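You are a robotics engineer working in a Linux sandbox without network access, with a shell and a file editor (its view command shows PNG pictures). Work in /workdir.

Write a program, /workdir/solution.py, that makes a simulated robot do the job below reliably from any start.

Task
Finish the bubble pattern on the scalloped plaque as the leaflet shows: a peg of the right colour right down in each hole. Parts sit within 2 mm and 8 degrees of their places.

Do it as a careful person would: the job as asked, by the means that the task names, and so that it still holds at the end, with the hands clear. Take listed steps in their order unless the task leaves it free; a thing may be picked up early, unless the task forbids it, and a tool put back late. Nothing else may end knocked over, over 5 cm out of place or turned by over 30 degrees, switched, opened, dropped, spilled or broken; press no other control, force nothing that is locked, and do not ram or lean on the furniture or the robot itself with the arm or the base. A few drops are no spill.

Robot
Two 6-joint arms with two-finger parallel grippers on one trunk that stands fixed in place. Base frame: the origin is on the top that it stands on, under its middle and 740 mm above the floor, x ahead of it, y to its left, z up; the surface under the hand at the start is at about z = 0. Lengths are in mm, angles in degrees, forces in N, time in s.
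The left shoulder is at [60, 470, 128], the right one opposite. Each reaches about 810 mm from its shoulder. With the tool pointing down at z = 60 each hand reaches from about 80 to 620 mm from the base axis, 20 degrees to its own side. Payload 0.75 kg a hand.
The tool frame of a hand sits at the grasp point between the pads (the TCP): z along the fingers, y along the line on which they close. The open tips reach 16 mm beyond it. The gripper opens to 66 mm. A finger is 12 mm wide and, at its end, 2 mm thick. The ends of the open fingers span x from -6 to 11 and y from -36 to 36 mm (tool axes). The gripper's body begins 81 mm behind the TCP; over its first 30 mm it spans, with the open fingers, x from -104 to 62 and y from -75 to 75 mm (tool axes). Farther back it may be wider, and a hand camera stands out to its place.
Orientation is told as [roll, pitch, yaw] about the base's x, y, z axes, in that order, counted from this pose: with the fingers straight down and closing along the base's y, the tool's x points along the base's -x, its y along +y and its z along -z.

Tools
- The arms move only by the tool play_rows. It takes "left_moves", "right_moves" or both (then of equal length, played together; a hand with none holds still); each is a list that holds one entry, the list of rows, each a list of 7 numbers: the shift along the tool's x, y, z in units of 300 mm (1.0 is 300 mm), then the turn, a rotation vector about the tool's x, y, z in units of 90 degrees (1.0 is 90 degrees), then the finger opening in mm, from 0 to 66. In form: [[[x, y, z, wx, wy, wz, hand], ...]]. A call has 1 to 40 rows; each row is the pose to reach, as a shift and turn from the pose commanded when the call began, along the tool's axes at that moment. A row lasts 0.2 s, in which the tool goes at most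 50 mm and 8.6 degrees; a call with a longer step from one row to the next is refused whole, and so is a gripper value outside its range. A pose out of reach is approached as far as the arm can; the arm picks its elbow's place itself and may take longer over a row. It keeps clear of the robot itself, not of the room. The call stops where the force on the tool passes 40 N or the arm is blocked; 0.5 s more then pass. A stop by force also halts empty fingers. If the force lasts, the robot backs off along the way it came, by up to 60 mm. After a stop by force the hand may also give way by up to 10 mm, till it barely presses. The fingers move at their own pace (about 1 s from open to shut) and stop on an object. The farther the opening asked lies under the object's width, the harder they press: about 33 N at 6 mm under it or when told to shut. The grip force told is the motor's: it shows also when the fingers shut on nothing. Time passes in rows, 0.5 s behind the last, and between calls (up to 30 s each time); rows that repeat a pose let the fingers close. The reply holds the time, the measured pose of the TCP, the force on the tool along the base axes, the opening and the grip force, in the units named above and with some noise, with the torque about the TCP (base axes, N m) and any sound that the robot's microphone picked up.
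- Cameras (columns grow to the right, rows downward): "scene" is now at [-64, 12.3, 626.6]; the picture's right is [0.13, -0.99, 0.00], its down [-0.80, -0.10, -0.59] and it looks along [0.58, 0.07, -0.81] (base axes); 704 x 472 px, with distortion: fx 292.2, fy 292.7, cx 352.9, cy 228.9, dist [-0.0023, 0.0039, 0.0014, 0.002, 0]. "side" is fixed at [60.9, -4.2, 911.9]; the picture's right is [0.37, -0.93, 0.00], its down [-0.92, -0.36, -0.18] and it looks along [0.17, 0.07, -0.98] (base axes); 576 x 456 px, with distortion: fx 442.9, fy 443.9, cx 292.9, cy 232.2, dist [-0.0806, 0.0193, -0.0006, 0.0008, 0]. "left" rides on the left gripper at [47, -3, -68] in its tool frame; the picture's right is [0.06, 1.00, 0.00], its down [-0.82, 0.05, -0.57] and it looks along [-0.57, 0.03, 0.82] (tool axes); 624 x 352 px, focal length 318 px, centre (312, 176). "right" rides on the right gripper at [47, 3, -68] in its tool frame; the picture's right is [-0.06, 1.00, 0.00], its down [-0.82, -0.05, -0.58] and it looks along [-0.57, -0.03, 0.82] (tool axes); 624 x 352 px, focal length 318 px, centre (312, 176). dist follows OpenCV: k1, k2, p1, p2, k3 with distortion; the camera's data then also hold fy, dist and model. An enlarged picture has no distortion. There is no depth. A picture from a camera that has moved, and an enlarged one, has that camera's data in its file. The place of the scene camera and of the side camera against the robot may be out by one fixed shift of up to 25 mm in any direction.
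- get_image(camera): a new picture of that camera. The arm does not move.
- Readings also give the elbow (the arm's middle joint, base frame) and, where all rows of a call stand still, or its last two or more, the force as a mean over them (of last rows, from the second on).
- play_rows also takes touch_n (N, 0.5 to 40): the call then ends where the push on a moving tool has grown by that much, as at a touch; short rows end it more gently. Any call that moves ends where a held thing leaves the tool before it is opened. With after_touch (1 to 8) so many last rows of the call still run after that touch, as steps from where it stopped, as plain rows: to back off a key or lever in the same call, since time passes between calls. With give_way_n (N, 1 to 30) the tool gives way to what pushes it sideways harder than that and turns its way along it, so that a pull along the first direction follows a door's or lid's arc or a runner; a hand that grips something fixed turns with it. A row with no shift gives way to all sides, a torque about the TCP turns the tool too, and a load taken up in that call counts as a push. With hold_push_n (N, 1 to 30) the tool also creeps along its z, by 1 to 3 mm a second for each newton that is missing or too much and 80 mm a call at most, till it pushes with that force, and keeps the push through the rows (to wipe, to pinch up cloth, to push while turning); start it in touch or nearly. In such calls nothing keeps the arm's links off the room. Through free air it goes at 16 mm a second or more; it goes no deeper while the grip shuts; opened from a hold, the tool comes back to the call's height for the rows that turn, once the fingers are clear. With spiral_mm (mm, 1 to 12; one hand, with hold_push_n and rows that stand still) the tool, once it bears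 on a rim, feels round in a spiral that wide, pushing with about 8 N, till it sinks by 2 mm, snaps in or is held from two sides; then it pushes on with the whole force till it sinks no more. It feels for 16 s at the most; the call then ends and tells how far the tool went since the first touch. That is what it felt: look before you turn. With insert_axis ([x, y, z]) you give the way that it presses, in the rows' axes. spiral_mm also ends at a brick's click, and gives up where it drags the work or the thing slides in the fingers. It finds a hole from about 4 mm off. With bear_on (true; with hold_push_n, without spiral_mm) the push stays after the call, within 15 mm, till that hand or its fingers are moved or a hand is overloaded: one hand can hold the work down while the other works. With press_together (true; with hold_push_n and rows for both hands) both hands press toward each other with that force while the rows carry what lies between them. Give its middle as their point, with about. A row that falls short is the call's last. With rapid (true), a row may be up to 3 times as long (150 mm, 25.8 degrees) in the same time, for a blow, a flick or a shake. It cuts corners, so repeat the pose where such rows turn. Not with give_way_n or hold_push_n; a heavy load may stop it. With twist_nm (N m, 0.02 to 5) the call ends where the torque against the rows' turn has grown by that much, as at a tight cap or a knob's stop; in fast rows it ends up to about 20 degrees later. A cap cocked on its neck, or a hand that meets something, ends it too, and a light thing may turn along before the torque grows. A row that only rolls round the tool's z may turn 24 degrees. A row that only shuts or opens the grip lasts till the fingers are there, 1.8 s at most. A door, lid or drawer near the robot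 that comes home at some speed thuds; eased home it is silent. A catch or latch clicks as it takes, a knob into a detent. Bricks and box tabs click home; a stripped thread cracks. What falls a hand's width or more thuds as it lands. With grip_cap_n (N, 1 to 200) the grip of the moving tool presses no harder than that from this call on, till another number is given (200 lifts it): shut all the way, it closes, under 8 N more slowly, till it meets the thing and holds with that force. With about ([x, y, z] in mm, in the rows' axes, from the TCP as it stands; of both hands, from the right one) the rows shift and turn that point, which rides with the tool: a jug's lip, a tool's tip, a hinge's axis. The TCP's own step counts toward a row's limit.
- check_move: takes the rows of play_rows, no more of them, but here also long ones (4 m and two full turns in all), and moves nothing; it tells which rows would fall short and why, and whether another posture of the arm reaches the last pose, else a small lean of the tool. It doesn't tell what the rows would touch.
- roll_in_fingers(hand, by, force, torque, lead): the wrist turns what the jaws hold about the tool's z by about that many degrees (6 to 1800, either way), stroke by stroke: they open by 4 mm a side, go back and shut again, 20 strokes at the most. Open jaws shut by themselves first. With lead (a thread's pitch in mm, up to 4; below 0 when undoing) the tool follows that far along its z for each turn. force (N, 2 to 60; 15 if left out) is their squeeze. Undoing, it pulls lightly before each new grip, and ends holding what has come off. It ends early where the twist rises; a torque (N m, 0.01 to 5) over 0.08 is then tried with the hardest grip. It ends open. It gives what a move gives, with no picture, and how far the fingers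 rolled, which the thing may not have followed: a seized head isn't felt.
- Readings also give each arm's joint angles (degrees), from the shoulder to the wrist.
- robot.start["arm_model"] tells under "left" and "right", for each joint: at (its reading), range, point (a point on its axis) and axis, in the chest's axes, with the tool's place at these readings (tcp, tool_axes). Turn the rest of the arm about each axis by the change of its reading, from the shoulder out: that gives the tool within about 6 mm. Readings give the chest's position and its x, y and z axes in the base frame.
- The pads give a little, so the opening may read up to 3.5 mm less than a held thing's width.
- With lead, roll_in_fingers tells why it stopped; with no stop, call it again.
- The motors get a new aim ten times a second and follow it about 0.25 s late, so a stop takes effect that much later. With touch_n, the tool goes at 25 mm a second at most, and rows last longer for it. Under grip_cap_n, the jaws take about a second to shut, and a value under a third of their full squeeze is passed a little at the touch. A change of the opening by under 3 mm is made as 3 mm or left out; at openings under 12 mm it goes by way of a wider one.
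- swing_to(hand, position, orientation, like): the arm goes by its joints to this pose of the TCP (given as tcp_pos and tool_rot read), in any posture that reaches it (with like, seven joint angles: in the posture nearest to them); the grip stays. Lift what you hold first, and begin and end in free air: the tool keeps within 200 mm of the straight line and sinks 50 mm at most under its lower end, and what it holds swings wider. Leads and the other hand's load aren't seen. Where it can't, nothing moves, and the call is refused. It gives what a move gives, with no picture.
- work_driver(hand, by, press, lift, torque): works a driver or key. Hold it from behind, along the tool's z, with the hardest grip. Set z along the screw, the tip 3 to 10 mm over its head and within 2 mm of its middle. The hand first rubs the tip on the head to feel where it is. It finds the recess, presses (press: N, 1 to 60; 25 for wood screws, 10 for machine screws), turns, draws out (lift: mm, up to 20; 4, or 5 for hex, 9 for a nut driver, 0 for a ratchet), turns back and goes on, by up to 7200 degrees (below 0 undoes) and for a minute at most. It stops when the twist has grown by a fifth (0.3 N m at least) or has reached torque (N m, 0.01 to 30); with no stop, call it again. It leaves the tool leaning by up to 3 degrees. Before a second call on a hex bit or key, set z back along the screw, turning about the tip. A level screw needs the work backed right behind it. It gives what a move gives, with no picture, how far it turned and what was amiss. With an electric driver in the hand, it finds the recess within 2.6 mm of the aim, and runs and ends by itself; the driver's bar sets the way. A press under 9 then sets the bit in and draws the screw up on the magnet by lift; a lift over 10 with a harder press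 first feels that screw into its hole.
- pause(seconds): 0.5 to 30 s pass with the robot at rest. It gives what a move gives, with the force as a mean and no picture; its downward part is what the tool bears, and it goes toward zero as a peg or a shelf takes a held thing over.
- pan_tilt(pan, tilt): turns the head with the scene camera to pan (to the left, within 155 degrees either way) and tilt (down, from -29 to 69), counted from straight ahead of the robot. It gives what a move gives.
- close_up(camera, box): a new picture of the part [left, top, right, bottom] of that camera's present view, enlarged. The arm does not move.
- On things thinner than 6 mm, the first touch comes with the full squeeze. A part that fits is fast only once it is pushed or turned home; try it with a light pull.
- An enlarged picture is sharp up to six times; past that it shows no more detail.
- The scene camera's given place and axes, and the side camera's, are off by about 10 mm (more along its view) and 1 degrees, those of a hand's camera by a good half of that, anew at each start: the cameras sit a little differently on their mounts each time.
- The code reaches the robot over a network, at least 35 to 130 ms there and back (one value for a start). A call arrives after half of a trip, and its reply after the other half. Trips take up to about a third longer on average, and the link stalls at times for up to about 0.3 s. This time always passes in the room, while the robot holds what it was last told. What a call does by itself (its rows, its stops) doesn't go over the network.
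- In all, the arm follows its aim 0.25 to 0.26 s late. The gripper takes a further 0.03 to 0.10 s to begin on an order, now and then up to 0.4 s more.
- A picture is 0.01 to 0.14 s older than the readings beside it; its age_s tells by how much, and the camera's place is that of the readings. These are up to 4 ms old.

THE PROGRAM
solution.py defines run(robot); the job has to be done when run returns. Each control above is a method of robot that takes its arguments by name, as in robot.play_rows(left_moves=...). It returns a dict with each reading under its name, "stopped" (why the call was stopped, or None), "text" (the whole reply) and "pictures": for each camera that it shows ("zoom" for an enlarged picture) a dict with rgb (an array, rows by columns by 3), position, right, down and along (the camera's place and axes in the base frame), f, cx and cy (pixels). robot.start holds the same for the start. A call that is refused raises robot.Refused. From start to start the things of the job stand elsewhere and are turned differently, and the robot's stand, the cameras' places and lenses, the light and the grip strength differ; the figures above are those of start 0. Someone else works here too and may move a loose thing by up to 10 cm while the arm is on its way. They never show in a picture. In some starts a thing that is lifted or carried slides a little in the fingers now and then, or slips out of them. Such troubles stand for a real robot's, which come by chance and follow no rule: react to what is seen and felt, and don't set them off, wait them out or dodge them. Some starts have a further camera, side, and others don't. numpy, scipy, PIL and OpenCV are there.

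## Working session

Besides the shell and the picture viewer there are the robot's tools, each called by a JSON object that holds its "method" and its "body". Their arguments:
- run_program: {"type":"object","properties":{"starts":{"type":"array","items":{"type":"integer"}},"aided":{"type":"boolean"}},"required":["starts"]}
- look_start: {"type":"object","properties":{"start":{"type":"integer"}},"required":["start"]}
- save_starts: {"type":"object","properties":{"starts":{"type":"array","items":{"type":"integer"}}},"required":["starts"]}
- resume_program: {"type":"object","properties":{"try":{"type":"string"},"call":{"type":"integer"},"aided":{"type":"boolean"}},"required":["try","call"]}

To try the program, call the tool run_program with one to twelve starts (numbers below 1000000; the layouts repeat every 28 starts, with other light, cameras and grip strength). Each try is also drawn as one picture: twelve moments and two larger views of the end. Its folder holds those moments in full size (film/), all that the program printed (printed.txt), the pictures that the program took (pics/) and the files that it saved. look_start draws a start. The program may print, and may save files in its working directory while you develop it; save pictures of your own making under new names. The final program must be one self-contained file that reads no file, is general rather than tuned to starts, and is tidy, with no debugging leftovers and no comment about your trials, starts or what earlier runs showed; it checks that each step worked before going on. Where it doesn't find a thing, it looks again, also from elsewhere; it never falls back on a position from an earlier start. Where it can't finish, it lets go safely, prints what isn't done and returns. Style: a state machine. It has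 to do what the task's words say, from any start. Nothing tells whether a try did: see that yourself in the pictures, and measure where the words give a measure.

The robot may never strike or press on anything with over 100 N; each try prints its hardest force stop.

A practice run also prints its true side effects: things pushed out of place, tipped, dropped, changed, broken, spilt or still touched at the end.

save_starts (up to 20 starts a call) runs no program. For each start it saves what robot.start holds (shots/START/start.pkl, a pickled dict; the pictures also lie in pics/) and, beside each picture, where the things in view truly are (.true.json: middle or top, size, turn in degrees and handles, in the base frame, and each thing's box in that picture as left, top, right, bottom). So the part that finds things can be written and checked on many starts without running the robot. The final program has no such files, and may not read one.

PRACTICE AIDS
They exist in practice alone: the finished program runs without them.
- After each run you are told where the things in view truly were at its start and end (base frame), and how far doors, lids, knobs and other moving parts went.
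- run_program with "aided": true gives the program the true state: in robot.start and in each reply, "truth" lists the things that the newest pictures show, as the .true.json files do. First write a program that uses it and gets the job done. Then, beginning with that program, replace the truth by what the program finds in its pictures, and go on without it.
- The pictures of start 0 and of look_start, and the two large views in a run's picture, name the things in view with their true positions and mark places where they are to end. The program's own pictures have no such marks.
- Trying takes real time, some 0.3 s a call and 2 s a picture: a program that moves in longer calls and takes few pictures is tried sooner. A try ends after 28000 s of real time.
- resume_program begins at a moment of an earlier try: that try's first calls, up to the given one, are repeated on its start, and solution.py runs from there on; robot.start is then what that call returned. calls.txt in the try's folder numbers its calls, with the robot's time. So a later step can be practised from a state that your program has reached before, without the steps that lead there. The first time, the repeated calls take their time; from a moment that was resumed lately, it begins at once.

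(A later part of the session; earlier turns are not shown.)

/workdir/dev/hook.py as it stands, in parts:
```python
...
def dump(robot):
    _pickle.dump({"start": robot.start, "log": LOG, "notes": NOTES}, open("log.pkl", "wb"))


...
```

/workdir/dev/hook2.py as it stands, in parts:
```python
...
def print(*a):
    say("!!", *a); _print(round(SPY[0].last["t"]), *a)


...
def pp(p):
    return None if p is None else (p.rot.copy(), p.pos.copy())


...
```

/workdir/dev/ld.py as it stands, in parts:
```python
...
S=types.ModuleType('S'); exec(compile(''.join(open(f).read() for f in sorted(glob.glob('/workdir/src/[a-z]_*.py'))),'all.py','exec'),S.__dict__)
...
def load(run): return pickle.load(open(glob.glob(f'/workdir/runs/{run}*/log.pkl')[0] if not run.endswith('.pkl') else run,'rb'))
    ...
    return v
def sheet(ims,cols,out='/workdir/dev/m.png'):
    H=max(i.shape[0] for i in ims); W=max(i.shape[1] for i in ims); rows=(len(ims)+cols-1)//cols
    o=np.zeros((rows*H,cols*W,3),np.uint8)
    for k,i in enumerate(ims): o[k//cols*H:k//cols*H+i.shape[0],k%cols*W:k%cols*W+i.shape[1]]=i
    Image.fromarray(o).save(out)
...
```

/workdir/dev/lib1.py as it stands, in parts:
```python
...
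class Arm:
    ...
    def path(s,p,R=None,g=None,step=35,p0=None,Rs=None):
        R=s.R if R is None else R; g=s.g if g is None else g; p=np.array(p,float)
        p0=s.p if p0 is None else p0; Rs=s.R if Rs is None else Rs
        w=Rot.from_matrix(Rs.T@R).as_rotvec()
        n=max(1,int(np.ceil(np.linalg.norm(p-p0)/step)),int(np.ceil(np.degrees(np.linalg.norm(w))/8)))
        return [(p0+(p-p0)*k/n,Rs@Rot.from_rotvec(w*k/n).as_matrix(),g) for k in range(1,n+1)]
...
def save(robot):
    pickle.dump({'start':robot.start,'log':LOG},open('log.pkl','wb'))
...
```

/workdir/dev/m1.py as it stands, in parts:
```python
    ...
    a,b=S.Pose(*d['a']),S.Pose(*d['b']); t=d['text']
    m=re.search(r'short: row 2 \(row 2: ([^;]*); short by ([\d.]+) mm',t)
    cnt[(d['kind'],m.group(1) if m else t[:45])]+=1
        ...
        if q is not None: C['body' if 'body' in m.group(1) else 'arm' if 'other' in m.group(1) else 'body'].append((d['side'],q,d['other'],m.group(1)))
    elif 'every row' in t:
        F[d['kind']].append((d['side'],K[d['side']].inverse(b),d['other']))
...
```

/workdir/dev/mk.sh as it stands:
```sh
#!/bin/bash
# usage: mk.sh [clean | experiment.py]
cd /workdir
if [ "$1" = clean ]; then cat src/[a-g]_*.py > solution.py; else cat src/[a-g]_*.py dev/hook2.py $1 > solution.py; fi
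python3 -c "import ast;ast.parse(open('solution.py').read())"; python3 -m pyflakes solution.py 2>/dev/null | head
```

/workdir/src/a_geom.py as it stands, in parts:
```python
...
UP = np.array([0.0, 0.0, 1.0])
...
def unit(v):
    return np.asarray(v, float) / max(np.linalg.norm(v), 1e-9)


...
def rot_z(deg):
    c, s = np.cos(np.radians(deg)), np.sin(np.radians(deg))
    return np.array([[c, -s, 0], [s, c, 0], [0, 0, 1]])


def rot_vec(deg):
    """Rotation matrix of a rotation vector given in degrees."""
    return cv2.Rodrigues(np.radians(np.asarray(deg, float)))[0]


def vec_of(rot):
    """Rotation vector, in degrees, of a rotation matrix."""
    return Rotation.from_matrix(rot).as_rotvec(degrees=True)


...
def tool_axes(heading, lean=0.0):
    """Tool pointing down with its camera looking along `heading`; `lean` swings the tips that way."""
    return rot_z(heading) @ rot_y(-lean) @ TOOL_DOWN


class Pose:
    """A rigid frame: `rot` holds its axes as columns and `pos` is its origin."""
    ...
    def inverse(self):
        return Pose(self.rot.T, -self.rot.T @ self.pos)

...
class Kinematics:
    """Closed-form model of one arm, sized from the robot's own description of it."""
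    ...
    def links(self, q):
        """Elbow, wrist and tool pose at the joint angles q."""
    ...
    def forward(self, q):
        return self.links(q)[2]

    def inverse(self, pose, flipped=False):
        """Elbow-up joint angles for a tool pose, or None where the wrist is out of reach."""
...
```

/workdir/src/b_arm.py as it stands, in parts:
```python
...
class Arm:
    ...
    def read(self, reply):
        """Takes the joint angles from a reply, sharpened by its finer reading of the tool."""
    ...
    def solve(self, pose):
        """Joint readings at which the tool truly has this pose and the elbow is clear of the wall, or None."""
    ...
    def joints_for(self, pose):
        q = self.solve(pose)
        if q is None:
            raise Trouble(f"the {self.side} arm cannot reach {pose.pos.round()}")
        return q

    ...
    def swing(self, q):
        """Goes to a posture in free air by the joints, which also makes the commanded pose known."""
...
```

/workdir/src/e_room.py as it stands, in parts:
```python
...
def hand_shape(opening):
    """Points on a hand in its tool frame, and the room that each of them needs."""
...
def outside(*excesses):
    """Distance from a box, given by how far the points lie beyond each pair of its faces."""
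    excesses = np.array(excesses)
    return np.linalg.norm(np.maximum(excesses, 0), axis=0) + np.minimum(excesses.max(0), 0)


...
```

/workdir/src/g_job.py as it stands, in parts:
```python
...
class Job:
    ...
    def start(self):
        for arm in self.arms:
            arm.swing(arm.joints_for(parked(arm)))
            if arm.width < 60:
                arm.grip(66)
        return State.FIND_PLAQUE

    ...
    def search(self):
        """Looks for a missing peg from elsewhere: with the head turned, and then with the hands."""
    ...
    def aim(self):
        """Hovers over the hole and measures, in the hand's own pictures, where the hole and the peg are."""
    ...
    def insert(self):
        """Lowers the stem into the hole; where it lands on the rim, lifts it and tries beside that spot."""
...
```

```bash
cd /workdir; grep -n -B3 -A1 "STOP\|TEXT" runs/024_start14/trace.txt | cut -c1-260 | head -80
```

```text
60-   locate 49 shift [ 0.1 -0.1 -0. ] clear 0.70 [true [242.0, -98.0, 17.0] tilt 0]
61-CHOOSE call 134 t 258 left
62-MEASURE call 135 t 267 right blue [ 181.1 -401.1   13. ]
63:   TEXT 135 right hand out of reach, approached as far as the arm can: row 24 (row 24: the arm would meet the robot's body; short by 3.0 mm and 1.0 degrees)
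64-!! MEASURE: the right arm was stopped on its way
--
75-   identify 54 2 True [ 179.6 -401.5   14.4] tilt 0@71 [true [176.0, -401.0, 12.0] tilt 0]
76-   grasp head lean 12 [ 19. -19. 153.   7.  57.  31.]
77-PICK call 156 t 301 right
78:   TEXT 156 right hand out of reach, approached as far as the arm can: row 10 (row 10: the arm would meet the robot's body; short by 10.0 mm and 0.0 degrees)
79-!! PICK: the right arm was stopped on its way
--
89-   filled [1, 2] loose [('bl', 181, -401, 13), ('re', 316, -275, 23), ('gr', 229, -281, 23), ('gr', 360, -273, 23), ('re', 274, -323, 23), ('ye', 317, -321, 23), ('pi', 269, -221, 13), ('gr', 268, 53, 13), ('ye', 229, 117, 23), ('re', 351, 163, 23), ('re', 
90-CHOOSE call 210 t 376 right
91-MEASURE call 210 t 376 right blue [ 181.1 -401.1   13. ]
92:   TEXT 210 right hand out of reach, approached as far as the arm can: row 24 (row 24: the arm would meet the robot's body; short by 3.0 mm and 1.0 degrees)
93-!! MEASURE: the right arm was stopped on its way
--
105-   identify 66 4 True [ 179.5 -401.4   15.1] tilt 0@-148 [true [176.0, -401.0, 12.0] tilt 0]
106-   grasp head lean 12 [ 21. -19. 152.   6.  58.  26.]
107-PICK call 234 t 423 right
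108:   TEXT 234 right hand out of reach, approached as far as the arm can: row 27 (row 27: the arm would meet the robot's body; short by 5.0 mm and 0.0 degrees)
109-!! PICK: the right arm was stopped on its way
```

```bash
cd /workdir; python3 dev/p4.py 024_start14 | awk '/^[0-9]+ /{if(length($0)>0) print}' | cut -c1-200 | grep -v "^[0-9] \[" | grep -E "^(1[0-9][0-9]|2[0-9][0-9]) |^2[2-7] |^10 |^9 " | head -40; python3 dev/p4.py 024_start14 | grep -A14 "^156" | cut -c1-200; python3 - <<'E'
import pickle
s=pickle.load(open('/workdir/shots/0/start.pkl','rb'))
print(s['arm_model']['right'])
E
```

```text
135 t: 272.1
10 [ 12. -17. 118.  -3.  87. -25.] tcp [ 292. -432.  177.] wrist [ 317. -417.  375.] elbow [  28. -477.  432.] toolx [-0.79 -0.6   0.14]
22 [ 19. -19. 140.  -6.  78. -66.] tcp [ 209. -441.   89.] wrist [ 265. -401.  276.] elbow [  21. -483.  431.] toolx [-0.03 -0.98  0.22]
23 [ 19. -19. 140.  -6.  78. -67.] tcp [ 207. -441.   87.] wrist [ 264. -401.  274.] elbow [  21. -483.  431.] toolx [-0.01 -0.98  0.21]
24 [ 19. -19. 141.  -6.  78. -67.] tcp [ 206. -442.   86.] wrist [ 263. -401.  273.] elbow [  22. -483.  431.] toolx [-0.   -0.98  0.21]
25 [ 19. -19. 141.  -6.  78. -67.] tcp [ 206. -442.   86.] wrist [ 263. -401.  273.] elbow [  22. -483.  431.] toolx [-0.   -0.98  0.21]
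26 [ 19. -19. 141.  -6.  78. -67.] tcp [ 206. -442.   86.] wrist [ 263. -401.  273.] elbow [  22. -483.  431.] toolx [-0.   -0.98  0.21]
156 t: 305.2
10 [ 15. -30. 152.   8.  63.  27.] tcp [ 188. -410.   61.] wrist [ 209. -429.  258.] elbow [ -36. -496.  417.] toolx [-0.96  0.26  0.13]
210 t: 382.0
10 [ 13. -17. 118.  -4.  87. -26.] tcp [ 290. -431.  177.] wrist [ 317. -413.  374.] elbow [  29. -477.  432.] toolx [-0.76 -0.63  0.16]
22 [ 19. -19. 140.  -6.  78. -66.] tcp [ 209. -441.   89.] wrist [ 265. -401.  276.] elbow [  22. -483.  431.] toolx [-0.03 -0.98  0.22]
23 [ 19. -19. 140.  -6.  78. -67.] tcp [ 207. -441.   87.] wrist [ 264. -401.  274.] elbow [  22. -483.  431.] toolx [-0.01 -0.98  0.22]
24 [ 19. -19. 141.  -6.  78. -67.] tcp [ 206. -441.   86.] wrist [ 263. -401.  273.] elbow [  22. -483.  431.] toolx [ 0.   -0.98  0.21]
25 [ 19. -19. 141.  -6.  78. -67.] tcp [ 206. -441.   86.] wrist [ 263. -401.  273.] elbow [  22. -483.  431.] toolx [ 0.   -0.98  0.21]
234 t: 431.8
10 [ 30. -16. 137.   4.  72.  93.] tcp [ 215. -366.   82.] wrist [ 260. -354.  277.] elbow [  38. -483.  433.] toolx [-0.43  0.9   0.04]
22 [ 19. -26. 145.   7.  66.  27.] tcp [ 210. -396.   79.] wrist [ 234. -409.  277.] elbow [ -13. -495.  424.] toolx [-0.97  0.18  0.13]
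23 [ 19. -26. 146.   7.  66.  24.] tcp [ 209. -397.   79.] wrist [ 232. -412.  277.] elbow [ -16. -496.  423.] toolx [-0.98  0.15  0.12]
24 [ 18. -28. 149.   7.  64.  23.] tcp [ 197. -404.   67.] wrist [ 220. -418.  265.] elbow [ -24. -497.  421.] toolx [-0.98  0.14  0.12]
25 [ 18. -29. 151.   7.  63.  23.] tcp [ 190. -407.   61.] wrist [ 213. -422.  259.] elbow [ -29. -498.  419.] toolx [-0.98  0.14  0.13]
26 [ 17. -29. 152.   7.  62.  22.] tcp [ 186. -409.   58.] wrist [ 209. -424.  256.] elbow [ -31. -498.  419.] toolx [-0.98  0.14  0.13]
27 [ 17. -30. 153.   7.  62.  22.] tcp [ 184. -410.   56.] wrist [ 207. -425.  254.] elbow [ -33. -499.  418.] toolx [-0.98  0.15  0.13]
156 t: 305.2
left_tcp_pos: [335.6, 443.3, 238.6]
left_tool_rot: [2.6, 0.5, -0.1]
left_wrist_force: [1.7, 0.6, 1.0]
left_torque: [0.04, 0.03, 0.0]
left_gripper_width: 53.5
left_grasp_force: 0.1
left_joint angles: [7.3, -15.1, 0.0, 104.1, -2.5, 91.8, 7.1]
left_elbow: [40.0, 472.9, 432.9]
right_tcp_pos: [195.1, -404.7, 68.2]
right_tool_rot: [3.3, 7.5, -16.1]
right_wrist_force: [3.6, 3.1, 2.3]
right_torque: [-0.07, 0.08, -0.07]
right_gripper_width: 33.0
right_grasp_force: 0.1
{'at': [56.26, 40.43, 0.0, 32.08, 0.0, 108.76, 55.81], 'range': [[-175.0, 175.0], [-104.0, 70.0], [0.0, 0.0], [2.0, 178.0], [-175.0, 175.0], [-105.0, 126.0], [-175.0, 175.0]], 'point': [[60.0, -470.0, -48.0], [60.0, -470.0, 0.0], [60.0, -470.0, 0.0], [193.2, -270.5, 189.8], [299.2, -111.9, 249.9], [352.1, -32.6, 279.9], [350.8, -34.5, 175.2]], 'axis': [[0.0, 0.0, 1.0], [-0.8316, 0.5554, 0.0], [0.0, 0.0, 0.0], [-0.8316, 0.5554, 0.0], [0.5297, 0.7932, 0.3005], [-0.8316, 0.5554, -0.0001], [-0.0122, -0.0185, -0.9998]], 'slides': [False, False, False, False, False, False, False], 'tcp': [349.8, -36.2, 80.2], 'tool_axes': [[-0.9999, -0.0069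, 0.0116], [-0.0071, 0.9998, -0.0184], [-0.0115, -0.0185, -0.9998]]}
```

View /workdir/runs/024_start14/film.png

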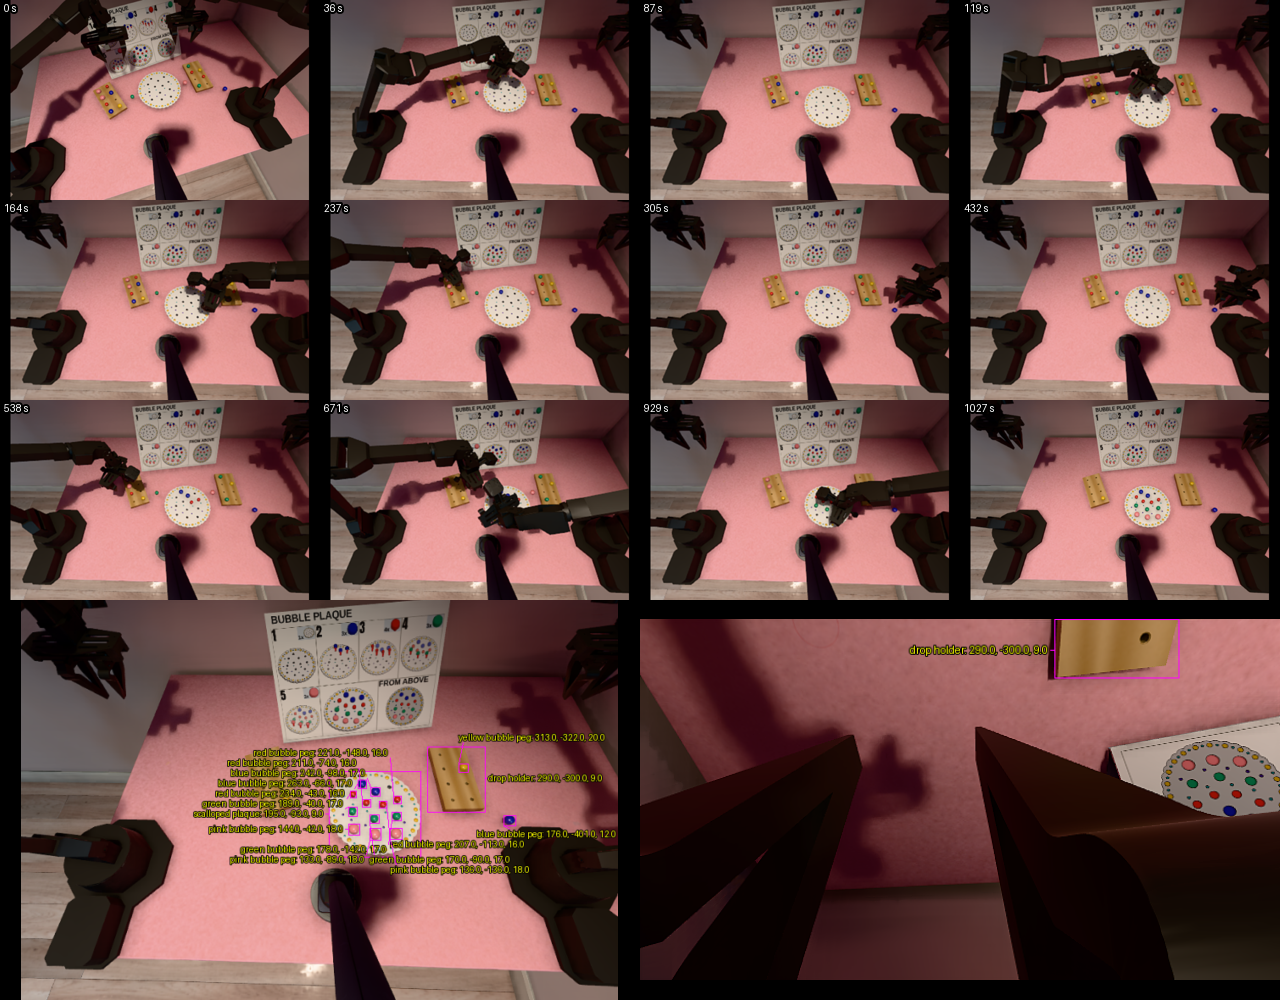

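```bash
cd /workdir; grep -n -A14 "^HAND_OVER" runs/024_start28/trace.txt | cut -c1-220 | head -60; grep -n -B8 -A3 "AIM: the plaque" runs/024_start28/trace.txt | cut -c1-220; cat dev/p1.py dev/p2.py
```

```text
270:HAND_OVER call 334 t 577 right held [10.2  0.  23.6] [28.7  0.3 49.6] hole 8
271-!! HAND_OVER: the left hand does not see the peg that is offered
272-RECOVER call 335 t 584 right held [10.2  0.  23.6] [28.7  0.3 49.6] hole 8
273-SET_DOWN call 335 t 584 right held [10.2  0.  23.6] [28.7  0.3 49.6] hole 8
274-!! SET_DOWN: the pink peg was put down
275-RECOVER call 338 t 596 right
276-SURVEY call 339 t 598 right
277-   plaque 98 confirm 57 spots (57, 13, array([311.4,  69. ,  15.1]), 0.0)
278-   filled [0, 1, 2, 3, 4, 5, 6, 7, 8, 9] loose [('ye', 323, -161, 23), ('pi', 329, -366, 13), ('ye', 244, 234, 23), ('pi', 313, 310, 23), ('pi', 353, 325, 23)] holders 2 leaflet [459.8  34.    0. ]
279-CHOOSE call 348 t 602 right
280-MEASURE call 348 t 602 right pink [ 328.5 -365.8   13. ]
281-   orient 109 57:tilt 151@-153 z9 38:tilt 22@-135 z11 38:tilt 124@-138 z9
282-   identify 110 2 False [ 331.8 -371.2    9.5] tilt 151@-153 [true [330.0, -373.0, 13.0] tilt 151]
283-   orient 111 83:tilt 151@-152 z10 61:tilt 139@-152 z10 46:tilt 160@-152 z10
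284-   identify 112 3 True [ 331.7 -371.     9.7] tilt 151@-152 [true [330.0, -373.0, 13.0] tilt 151]
--
293:HAND_OVER call 362 t 636 right held [10.   0.  24.1] [28.8  0.1 49.5] hole 8
294-!! HAND_OVER: the left hand does not see the peg that is offered
295-RECOVER call 363 t 644 right held [10.   0.  24.1] [28.8  0.1 49.5] hole 8
296-SET_DOWN call 363 t 644 right held [10.   0.  24.1] [28.8  0.1 49.5] hole 8
297-!! SET_DOWN: the pink peg was put down
298-RECOVER call 366 t 657 right
299-SURVEY call 367 t 658 right
300-   plaque 114 confirm 57 spots (57, 13, array([311.4,  69. ,  15.1]), 0.0)
301-   filled [0, 1, 2, 3, 4, 5, 6, 7, 8, 9] loose [('ye', 323, -161, 23), ('pi', 332, -366, 13), ('ye', 244, 234, 23), ('pi', 313, 310, 23), ('pi', 353, 325, 23)] holders 2 leaflet [459.7  34.    0. ]
302-CHOOSE call 376 t 663 right
303-MEASURE call 376 t 663 right pink [ 331.5 -365.8   13. ]
304-   orient 125 54:tilt 150@-153 z10 39:tilt 124@-138 z10 37:tilt 20@-131 z11
305-   identify 126 2 False [ 333.2 -370.8    9.6] tilt 150@-153 [true [331.0, -373.0, 13.0] tilt 151]
306-   orient 127 82:tilt 151@-154 z10 54:tilt 163@-151 z10 53:tilt 138@-148 z10
307-   identify 128 3 True [ 333.2 -370.8   10. ] tilt 151@-154 [true [331.0, -373.0, 13.0] tilt 151]
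--
314:HAND_OVER call 388 t 694 right held [ 9.7  0.  23.2] [28.7  0.1 49.6] hole 8
315-!! HAND_OVER: the left hand does not see the peg that is offered
316-RECOVER call 389 t 702 right held [ 9.7  0.  23.2] [28.7  0.1 49.6] hole 8
317-SET_DOWN call 389 t 702 right held [ 9.7  0.  23.2] [28.7  0.1 49.6] hole 8
318-!! SET_DOWN: the pink peg was put down
319-RECOVER call 392 t 714 right
320-SURVEY call 393 t 716 right
321-   plaque 130 confirm 56 spots (56, 13, array([311.4,  69. ,  15.1]), 0.0)
322-   filled [0, 1, 2, 3, 4, 5, 6, 7, 8, 9] loose [('ye', 323, -161, 23), ('pi', 332, -366, 13), ('ye', 244, 234, 23), ('pi', 313, 310, 23), ('pi', 353, 324, 23)] holders 2 leaflet [459.8  34.    0. ]
323-CHOOSE call 402 t 721 right
324-MEASURE call 402 t 721 right pink [ 331.5 -365.8   13. ]
325-   orient 141 60:tilt 151@-157 z10 38:tilt 119@-140 z10 36:tilt 22@-132 z11
326-   identify 142 2 False [ 333.6 -370.7    9.7] tilt 151@-157 [true [332.0, -372.0, 13.0] tilt 151]
327-   orient 143 87:tilt 150@-156 z10 54:tilt 167@-157 z10 43:tilt 173@3 z10
328-   identify 144 3 True [ 333.6 -370.5    9.8] tilt 150@-156 [true [332.0, -372.0, 13.0] tilt 151]
--
335:HAND_OVER call 414 t 752 right held [10.2  0.  22.9] [28.8  0.  49.6] hole 8
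336-!! HAND_OVER: the left hand does not see the peg that is offered
337-RECOVER call 415 t 760 right held [10.2  0.  22.9] [28.8  0.  49.6] hole 8
338-SET_DOWN call 415 t 760 right held [10.2  0.  22.9] [28.8  0.  49.6] hole 8
339-!! SET_DOWN: the pink peg was put down
340-RECOVER call 418 t 772 right
341-SURVEY call 419 t 774 right
342-   plaque 146 confirm 56 spots (56, 13, array([311.4,  69. ,  15.1]), 0.0)
343-   filled [0, 1, 2, 3, 4, 5, 6, 7, 8, 9] loose [('ye', 323, -161, 23), ('pi', 332, -366, 13), ('pi', 313, 310, 23), ('ye', 244, 234, 23), ('pi', 353, 325, 23)] holders 3 leaflet [459.8  34.    0. ]
344-CHOOSE call 428 t 778 right
345-MEASURE call 428 t 778 right pink [ 331.5 -365.8   13. ]
346-   identify 157 2 False None
62-PICK call 103 t 194 right
63-   locate 35 shift [ 0.2  0.1 -0. ] clear 0.74 
64-     move 105 z 25.6 miss [-0.5  0.3 -0.4] F [ 0.3 -6.9  1.5] w 33.1
65-     move 106 z 13.4 miss [ 0.8 -0.2 -0.3] F [ 0.6 -6.6  1.1] w 33.1
66-     move 108 z 25.9 miss [1.3 0.8 2. ] F [ 0.8  0.2 -4.2] w 19.4
67-AIM call 109 t 206 right held [ 3.7  0.  13.2] [-12.   -0.1 -56. ] hole 1
68-   plaque 36 confirm 12 spots None
69-   plaque 37 confirm 14 spots None
70:!! AIM: the plaque is not where it was
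71-RECOVER call 113 t 214 right held [ 3.7  0.  13.2] [-12.   -0.1 -56. ] hole 0
72-SURVEY call 114 t 216 right held [ 3.7  0.  13.2] [-12.   -0.1 -56. ] hole 0
73-   plaque 38 confirm 65 spots (65, 21, array([311.5,  69. ,  15. ]), 0.0)
74-   filled [1, 2] loose [('ye', 323, -161, 23), ('re', 281, -170, 23), ('gr', 229, -135, 23), ('gr', 359, -107, 23), ('re', 314, -116, 23), ('pi', 250, -55, 13), ('gr', 287, 252, 23), ('re', 368, 281, 23), ('pi', 313, 
75-AIM call 123 t 223 right held [ 3.7  0.  13.2] [-12.   -0.1 -56. ] hole 0
76-   plaque 41 confirm 13 spots None
77-   plaque 42 confirm 15 spots None
78:!! AIM: the plaque is not where it was
79-RECOVER call 127 t 236 right held [ 3.7  0.  13.2] [-12.   -0.1 -56. ] hole 0
80-SURVEY call 128 t 237 right held [ 3.7  0.  13.2] [-12.   -0.1 -56. ] hole 0
81-   plaque 43 confirm 65 spots (65, 21, array([311.5,  69. ,  15. ]), 0.0)
import sys; sys.path.insert(0,'/workdir/dev')
from ld import *
D=load(sys.argv[1]); ims=[]
for k in map(int,sys.argv[2:]):
    n=D['notes'][k]; v=pic(D,*n['view']); s=S.Sighting(v); im=v.rgb.copy()
    pl=S.Pose(*n['expected'])
    for p,kd in zip(s.pixels,s.kinds): cv2.putText(im,'HTPY'[kd],(int(p[0])+6,int(p[1])),0,0.45,(255,0,0),1)
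    for p in v.project(pl@S.MARKS): cv2.circle(im,(int(p[0]),int(p[1])),2,(0,255,0),-1)
    cam=s.resect(pl); print(k,len(s.pixels),cam is not None,len(s.marks),S.INNER[s.marks].sum())
    ims.append(cv2.resize(im,None,fx=1.5,fy=1.5))
sheet(ims,1 if len(ims)<3 else 2)
import sys; sys.path.insert(0,'/workdir/dev')
from ld import *
D=load(sys.argv[1]); ims=[]
for k in map(int,sys.argv[2:]):
    n=D['notes'][k]
    if n['tag']=='locate':
        v=pic(D,*n['view']); p=peg_of(n['peg']); P=S.Patch(v,p.middle)
        a=draw(peg_of(n['seen']),P); 
        for q in S.Outline(p,P).samples(9)[0]: cv2.circle(a,(int(q[0])-40,int(q[1])-40),1,(255,0,255),-1)
        cv2.putText(a,str(k),(3,15),0,0.5,(255,255,255),1); ims.append(a)
    else:
        p=peg_of(n['peg']) if n['tag']=='identify' and n['peg'] else (peg_of(max(n['found'],key=lambda f:f[0])[1]) if n['tag']=='orient' else None)
        for P in patches_of(D,n):
            a=draw(p,P); cv2.putText(a,str(k),(3,15),0,0.5,(255,255,255),1); ims.append(a)
sheet(ims,min(len(ims),5))
```

```bash
cd /workdir; cat > dev/x_map2.py <<'E'

def drive(job):
    job.start()
    rng = np.random.default_rng(1)
    L, R = job.arms
    data = []

    def probe(arm, a, b, kind):
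        rows = []
        for p in (a, b):
            s = arm.aim.inverse() @ p
            rows.append([*(s.pos / 300), *(vec_of(s.rot) / 90), 40.0])
        try:
            r = job.robot._r.check_move(**{arm.side + "_moves": [np.array(rows, float).tolist()]})
        except job.robot.Refused as e:
            return
        data.append(dict(side=arm.side, a=pp(a), b=pp(b), text=r["text"], other=arm.partner.joints.copy(), kind=kind))

    for arm in (R,):
        arm.swing(arm.joints_for(Pose(tool_axes(-50 * arm.outward), (280, 250 * arm.outward, 200))))
        n = 0
        while n < 420:
            ang = -rng.uniform(0, 130) * arm.outward
            z = rng.uniform(20, 130) if rng.random() < 0.8 else rng.uniform(130, 250)
            base = arm.kin.shoulder * [1, 1, 0] + UP * z
            way = rot_z(ang)[:, 0]
            rot = rot_vec(rot_z(rng.uniform(0, 360))[:, 0] * rng.uniform(0, 20)) @ tool_axes(ang, -rng.uniform(0, 40)) @ rot_z(rng.uniform(-150, 150))
            a, b = Pose(rot, base + way * 250), Pose(rot, base + way * 50)
            if arm.solve(a) is None or arm.kin.inverse(b) is None: continue
            probe(arm, a, b, "body"); n += 1
    _pickle.dump(data, open("map.pkl", "wb"))
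E
dev/mk.sh dev/x_map2.py
```

```text
(no output)
```

{"method": "run_program", "body": {"starts": [1], "aided": true}}

```text
start 1: the program ran to its end; ended at 56 s after 423 calls; force stops 0; side effects: none; picture: runs/025_start1/film.png
truly, at the start (base frame, mm): scalloped plaque middle [291.0, -27.0, 9.0], turned -92.0 degrees; blue bubble peg middle [251.0, 217.0, 20.0], turned -84.0 degrees; blue bubble peg middle [230.0, -364.0, 12.0], turned 122.0 degrees; blue bubble peg middle [343.0, 180.0, 20.0], turned -84.0 degrees; red bubble peg middle [295.0, 221.0, 19.0], turned -84.0 degrees; red bubble peg middle [335.0, -225.0, 19.0], turned -91.0 degrees; red bubble peg middle [387.0, 185.0, 19.0], turned -84.0 degrees; red bubble peg middle [290.0, -270.0, 19.0], turned -91.0 degrees; green bubble peg middle [299.0, 175.0, 20.0], turned -84.0 degrees; green bubble peg middle [248.0, -223.0, 20.0], turned -91.0 degrees; green bubble peg middle [379.0, -226.0, 20.0], turned -91.0 degrees; pink bubble peg middle [382.0, 230.0, 21.0], turned -84.0 degrees; pink bubble peg middle [145.0, -55.0, 13.0], turned -8.0 degrees; pink bubble peg middle [338.0, 226.0, 21.0], turned -84.0 degrees; yellow bubble peg middle [256.0, 171.0, 20.0], turned -84.0 degrees; drop holder middle [319.0, 201.0, 9.0], turned -84.0 degrees
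truly, at the end (base frame, mm): scalloped plaque middle [291.0, -27.0, 9.0], turned -92.0 degrees; blue bubble peg middle [251.0, 217.0, 20.0], turned -84.0 degrees; blue bubble peg middle [230.0, -364.0, 12.0], turned 122.0 degrees; blue bubble peg middle [343.0, 180.0, 20.0], turned -84.0 degrees; red bubble peg middle [295.0, 221.0, 19.0], turned -84.0 degrees; red bubble peg middle [335.0, -225.0, 19.0], turned -91.0 degrees; red bubble peg middle [387.0, 185.0, 19.0], turned -84.0 degrees; red bubble peg middle [290.0, -270.0, 19.0], turned -91.0 degrees; green bubble peg middle [299.0, 175.0, 20.0], turned -84.0 degrees; green bubble peg middle [248.0, -223.0, 20.0], turned -91.0 degrees; green bubble peg middle [379.0, -226.0, 20.0], turned -91.0 degrees; pink bubble peg middle [382.0, 230.0, 21.0], turned -84.0 degrees; pink bubble peg middle [145.0, -55.0, 13.0], turned -8.0 degrees; pink bubble peg middle [338.0, 226.0, 21.0], turned -84.0 degrees; yellow bubble peg middle [334.0, -271.0, 20.0], turned -91.0 degrees; drop holder middle [313.0, -247.0, 9.0], turned -91.0 degrees
pecks 0 inspect 0 cpu 2 pics 0
```

```bash
cd /workdir; cat > dev/m6.py <<'E'
import sys; sys.path.insert(0,'/workdir/dev')
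from ld import *
import re, collections
from scipy.optimize import least_squares
D=load('025'); M=pickle.load(open('runs/025_start1/map.pkl','rb'))
K=S.Kinematics(D['start'],'right'); cnt=collections.Counter(); C=[]; Fq=[]
for d in M:
    a,b=S.Pose(*d['a']),S.Pose(*d['b']); t=d['text']
    m=re.search(r'short: row 2 \(row 2: ([^;]*); short by ([\d.]+) mm',t)
    cnt[m.group(1) if m else t[:60]]+=1
    if m and 'would meet' in m.group(1):
        p=S.Pose(a.rot,b.pos+S.unit(a.pos-b.pos)*float(m.group(2))); q=K.inverse(p)
        if q is not None: C.append(q)
    elif 'every row' in t: Fq.append(K.inverse(b))
print(cnt)
pts,pads=S.hand_shape(40)
def local(q): return (K.links(q)[2]@pts-K.shoulder*[1,1,0])@S.rot_z(q[0])
P=np.array([local(q) for q in C])
print('z of tcp',np.percentile([K.forward(q).pos[2] for q in C],[0,10,50,90,100]))
def cyl(P,r,h): return S.outside(np.linalg.norm(P[...,:2],axis=-1)-r,P[...,2]-h)
def box(P,a,b,h): return S.outside(np.abs(P[...,0])-a,np.abs(P[...,1])-b,P[...,2]-h)
def cap(P,r,h): return np.linalg.norm(P-np.clip(P[...,2:],0,h)*S.UP,axis=-1)-r
for name,f,x0 in (('cyl',lambda P,x:cyl(P,*x),[85,170]),('cap',lambda P,x:cap(P,*x),[85,130]),('box',lambda P,x:box(P,*x),[85,60,170]),('2cyl',lambda P,x:np.minimum(cyl(P,*x[:2]),cyl(P,*x[2:])),[95,60,70,170])):
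    g=lambda x:(f(P,x)-pads).min(1)
    r=least_squares(g,x0,loss='soft_l1',f_scale=2)
    print(name,r.x,np.percentile(r.fun,[0,1,10,50,90,99,100]))
    d=f(P,r.x)-pads; j=d.argmin(1); W=P[np.arange(len(P)),j]
    if name=='cyl':
        im=np.full((400,900,3),255,np.uint8)
        for w,k,q in zip(W,j,C):
            col=(255,0,0) if pads[k]==0 else (0,0,255) if pads[k]==8 else (0,160,0)
            cv2.circle(im,(int(np.hypot(*w[:2])*2),int(400-w[2]*1.5)),2,col,-1)
            ww=S.rot_z(q[0])@w
            cv2.circle(im,(int(650+ww[0]*1.5),int(300-ww[1]*1.5)),2,col,-1)
        for r_ in range(0,200,25): cv2.putText(im,str(r_),(r_*2,395),0,0.35,(0,0,0)); cv2.putText(im,str(r_),(0,int(400-r_*1.5)),0,0.35,(0,0,0))
        cv2.circle(im,(650,300),150,(0,0,0),1)
        Image.fromarray(im).save('dev/m.png')
E
python3 dev/m6.py
```

```text
Counter({"the arm would meet the robot's body": 362, 'every row is in reach': 42, 'right hand would fall short: row 1, 2 (row 1: joint 6 at its': 15, 'joint 5 at its end (1 is at the shoulder)': 1})
z of tcp [ 20.51  30.49  71.34 123.07 177.22]
cyl [119.29  92.83] [-22.53 -16.23  -9.65  -0.11   9.64  48.81  63.02]
cap [134.36  -3.63] [-30.31 -18.19 -10.67  -0.17  14.13  25.08  40.19]
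box [135.07   0.01 154.46] [-21.86 -11.05  -6.33   0.2    3.77   9.92  20.45]
2cyl [120.68  85.31  49.27 159.33] [-18.39 -14.17  -8.28  -0.1    7.53  11.64  14.37]
```

View /workdir/dev/m.png

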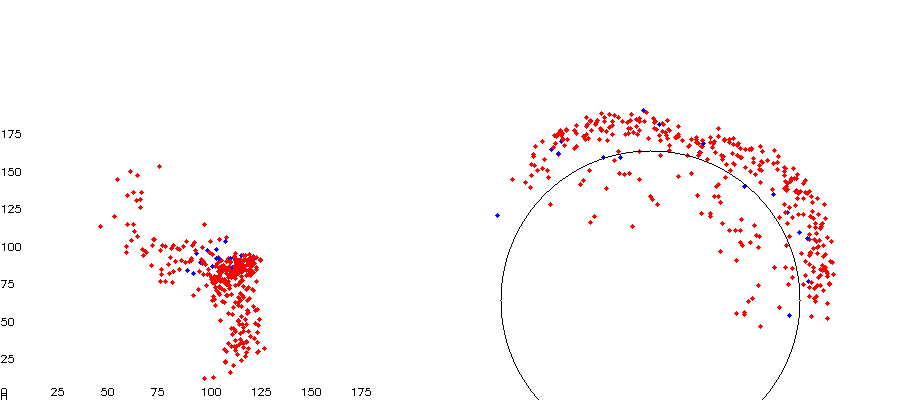

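```bash
cd /workdir; cat > dev/m7.py <<'E'
exec(open('/workdir/dev/m6.py').read().split('pts,pads=')[0])
for op in (10,40,66):
    pts,pads=S.hand_shape(op)
    P=np.array([K.links(q)[2]@pts-K.shoulder*[1,1,0] for q in C])
    def cyl(P,r,h,c=(0,0)): return S.outside(np.linalg.norm(P[...,:2]-c,axis=-1)-r,P[...,2]-h)
    def rbox(P,a,b,h,r): return S.outside(np.abs(P[...,0])-a,np.abs(P[...,1])-b,P[...,2]-h)-r
    def octa(P,a,b,c,h,r): return S.outside(np.maximum(np.maximum(np.abs(P[...,0])-a,np.abs(P[...,1])-b),(np.abs(P[...,0])+np.abs(P[...,1]))/2**.5-c),P[...,2]-h)-r
    for name,f,x0 in (('2cyl',lambda x:np.minimum(cyl(P,*x[:2]),cyl(P,*x[2:])),[115,90,50,160]),
        ('rcyl',lambda x:np.minimum(cyl(P,*x[:2])-x[4],cyl(P,*x[2:4])),[100,75,50,160,15]),
        ('rbox',lambda x:np.minimum(rbox(P,*x[:4]),cyl(P,*x[4:])),[90,90,70,20,50,160]),
        ('octa',lambda x:np.minimum(octa(P,*x[:5]),cyl(P,*x[5:])),[95,95,95,70,20,50,160])):
        r=least_squares(lambda x:(f(x)-pads).min(1),x0,loss='soft_l1',f_scale=2)
        print(op,name,r.x,r.fun.std().round(1),np.percentile(r.fun,[0,1,10,50,90,99,100]))
    j=(f(r.x)-pads).argmin(1); W=P[np.arange(len(P)),j]; ang=np.degrees(np.arctan2(W[:,1],W[:,0]))
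    print('  by bearing',[(a,np.round(np.median(r.fun[(ang>=a)&(ang<a+15)]))) for a in range(-15,135,15)])
    print('  by tool z',[(z,(pts[j,2]==z).sum(),np.round(np.percentile(r.fun[pts[j,2]==z],[10,50,90]))) for z in np.unique(pts[j,2])])
E
python3 dev/m7.py
```

```text
Counter({"the arm would meet the robot's body": 362, 'every row is in reach': 42, 'right hand would fall short: row 1, 2 (row 1: joint 6 at its': 15, 'joint 5 at its end (1 is at the shoulder)': 1})
10 2cyl [129.7   86.06  55.56 159.62] 8.7 [-27.64 -22.36 -11.56  -0.39  11.09  15.39  19.48]
10 rcyl [193.02 146.09  55.79 159.81 -62.8 ] 8.6 [-28.16 -21.4  -11.1   -0.31  10.62  16.76  20.52]
10 rbox [ 30.86  28.51  10.14 103.38  44.65 161.8 ] 10.0 [-42.87 -26.17 -12.18  -0.29  12.44  21.45  25.78]
10 octa [ 257.27  257.59  263.01  219.99 -134.23   55.79  159.81] 8.4 [-27.13 -22.15 -10.94  -0.06   9.85  15.25  19.19]
  by bearing [(-15, np.float64(-9.0)), (0, np.float64(2.0)), (15, np.float64(1.0)), (30, np.float64(2.0)), (45, np.float64(-1.0)), (60, np.float64(-4.0)), (75, np.float64(-1.0)), (90, np.float64(2.0)), (105, np.float64(3.0)), (120, np.float64(-2.0))]
  by tool z [(np.float64(-122.0), np.int64(1), array([-6., -6., -6.])), (np.float64(-110.0), np.int64(1), array([-0., -0., -0.])), (np.float64(-83.0), np.int64(1), array([2., 2., 2.])), (np.float64(-72.0), np.int64(5), array([-2.,  2.,  3.])), (np.float64(-62.0), np.int64(3), array([-6., -0.,  8.])), (np.float64(-50.0), np.int64(21), array([-7.,  1., 10.])), (np.float64(-35.0), np.int64(50), array([-8.,  3., 10.])), (np.float64(-20.0), np.int64(33), array([-8.,  2.,  9.])), (np.float64(-10.0), np.int64(22), array([-2.,  4., 11.])), (np.float64(0.0), np.int64(18), array([-11.,  -5.,   6.])), (np.float64(5.0), np.int64(23), array([-9.,  1.,  7.])),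 (np.float64(10.0), np.int64(5), array([-2.,  3.,  3.])), (np.float64(15.7), np.int64(179), array([-14.,  -3.,  10.]))]
40 2cyl [120.29  86.73  45.15 160.62] 6.1 [-19.67 -13.78  -7.9   -0.11   7.59  12.97  16.61]
40 rcyl [130.87  97.23  45.15 160.62 -10.7 ] 6.0 [-19.47 -13.66  -7.89  -0.01   7.55  12.97  16.61]
40 rbox [127.46 129.04 108.48 -21.99  44.98 162.09] 8.7 [-24.62 -21.18 -11.92  -0.18  11.48  15.36  16.38]
40 octa [121.66 120.14 126.19  92.91  -6.46  45.15 160.62] 5.9 [-19.86 -14.07  -8.14   0.08   6.86  12.97  16.61]
  by bearing [(-15, np.float64(1.0)), (0, np.float64(0.0)), (15, np.float64(-0.0)), (30, np.float64(1.0)), (45, np.float64(-0.0)), (60, np.float64(-6.0)), (75, np.float64(-1.0)), (90, np.float64(5.0)), (105, np.float64(1.0)), (120, np.float64(-2.0))]
  by tool z [(np.float64(-72.0), np.int64(4), array([-5., -0.,  2.])), (np.float64(-62.0), np.int64(4), array([-8., -6., -3.])), (np.float64(-50.0), np.int64(21), array([-6.,  2.,  4.])), (np.float64(-35.0), np.int64(39), array([-4.,  0.,  6.])), (np.float64(-20.0), np.int64(35), array([-5.,  1.,  8.])), (np.float64(-10.0), np.int64(23), array([-3.,  0.,  6.])), (np.float64(0.0), np.int64(19), array([-7.,  2.,  7.])), (np.float64(5.0), np.int64(18), array([-4.,  2.,  6.])), (np.float64(10.0), np.int64(12), array([-4.,  2.,  4.])), (np.float64(15.7), np.int64(187), array([-9., -1.,  8.]))]
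66 2cyl [114.26  88.65  40.3  166.08] 5.0 [-13.7  -12.6   -6.98   0.01   5.56  12.68  19.95]
66 rcyl [119.32  93.53  40.34 165.79  -5.08] 5.0 [-13.67 -12.57  -6.78   0.09   5.6   12.88  19.91]
66 rbox [135.76 133.03 115.96 -31.08  41.93 167.38] 8.1 [-24.01 -19.4  -12.93   0.1    8.61  15.86  19.28]
66 octa [ 228.63  226.85  233.71  209.05 -119.79   40.3   166.11] 4.9 [-14.7  -12.51  -6.85  -0.11   5.59  13.07  19.95]
  by bearing [(-15, np.float64(1.0)), (0, np.float64(-1.0)), (15, np.float64(-1.0)), (30, np.float64(2.0)), (45, np.float64(1.0)), (60, np.float64(-7.0)), (75, np.float64(-1.0)), (90, np.float64(4.0)), (105, np.float64(0.0)), (120, np.float64(-1.0))]
  by tool z [(np.float64(-72.0), np.int64(2), array([-9., -6., -4.])), (np.float64(-62.0), np.int64(8), array([-12.,  -7.,  -4.])), (np.float64(-50.0), np.int64(17), array([-8., -5., -1.])), (np.float64(-35.0), np.int64(43), array([-6., -1.,  4.])), (np.float64(-20.0), np.int64(27), array([-6., -1.,  5.])), (np.float64(-10.0), np.int64(27), array([-5., -1.,  3.])), (np.float64(0.0), np.int64(18), array([-8., -1.,  3.])), (np.float64(5.0), np.int64(24), array([-8.,  2.,  6.])), (np.float64(10.0), np.int64(9), array([-1.,  1.,  2.])), (np.float64(15.7), np.int64(187), array([-5.,  1.,  6.]))]
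```

```bash
cd /workdir; python3 dev/p1.py 024_start28 36 37 41 42; sed -n 81,100p runs/024_start28/trace.txt | cut -c1-200
```

```text
36 12 True 7 0
37 14 False 6 0
41 13 False 6 0
42 15 True 7 0
   plaque 43 confirm 65 spots (65, 21, array([311.5,  69. ,  15. ]), 0.0)
   filled [1, 2] loose [('ye', 323, -161, 23), ('re', 281, -170, 23), ('gr', 229, -135, 23), ('gr', 359, -107, 23), ('re', 314, -116, 23), ('pi', 250, -55, 13), ('gr', 287, 252, 23), ('re', 368, 281, 
AIM call 137 t 244 right held [ 3.7  0.  13.2] [-12.   -0.1 -56. ] hole 0
   plaque 46 confirm 11 spots None
   plaque 47 confirm 17 spots (8, 1, array([310.9,  68.1,  14.7]), 0.2)
   locate 48 shift [ 0.  -0.6  0.1] clear 0.76 [true [381.0, 29.0, 86.0] tilt 6]
INSERT call 142 t 257 right held [ 3.7 -0.6 13.1] [-12.   -0.1 -56. ] hole 0
     move 142 z 36.7 miss [ 0.2 -0.4 -1. ] F [ -8.8 -16.   -0.2] w 19.4
     move 143 z 30.2 miss [-1.1  0.4 -0.6] F [ -8.6 -14.1  -1.2] w 19.4
     move 144 z 24.6 miss [-0.4  0.1  0.9] F [-3.6 -6.3  2.7] w 19.4
     move 145 z 22.2 miss [0.7 0.1 0.2] F [4.4 6.4 2.6] w 19.4
     move 146 z 19.7 miss [ 0.3 -0.   2.3] F [ 0.5 -1.1  3.6] w 19.4
     move 147 z 36.6 miss [-0.1  0.5 -0.8] F [ 2.1  3.3 -4.5] w 19.4
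     move 148 z 36.7 miss [1.1 1.7 0.4] F [10.9 17.9  0.1] w 19.4
     move 149 z 30.2 miss [-0.5 -0.7 -0. ] F [ -8.7 -16.7  -2.4] w 19.4
     move 150 z 24.6 miss [ 0.1 -0.8 -1.3] F [0.4 1.2 2.5] w 19.4
     move 151 z 22.2 miss [-0.4  0.2 -1.6] F [0.9 1.5 3.3] w 19.4
     move 152 z 19.7 miss [ 0.   0.3 -1.6] F [3.  4.6 1.9] w 19.4
     move 153 z 17.3 miss [ 0.   0.1 -0. ] F [4.8 7.7 5.7] w 19.4
   locate 49 shift [-0.6 -0.2 -0.5] clear 0.76 [true [379.0, 32.0, 18.0] tilt 0]
```

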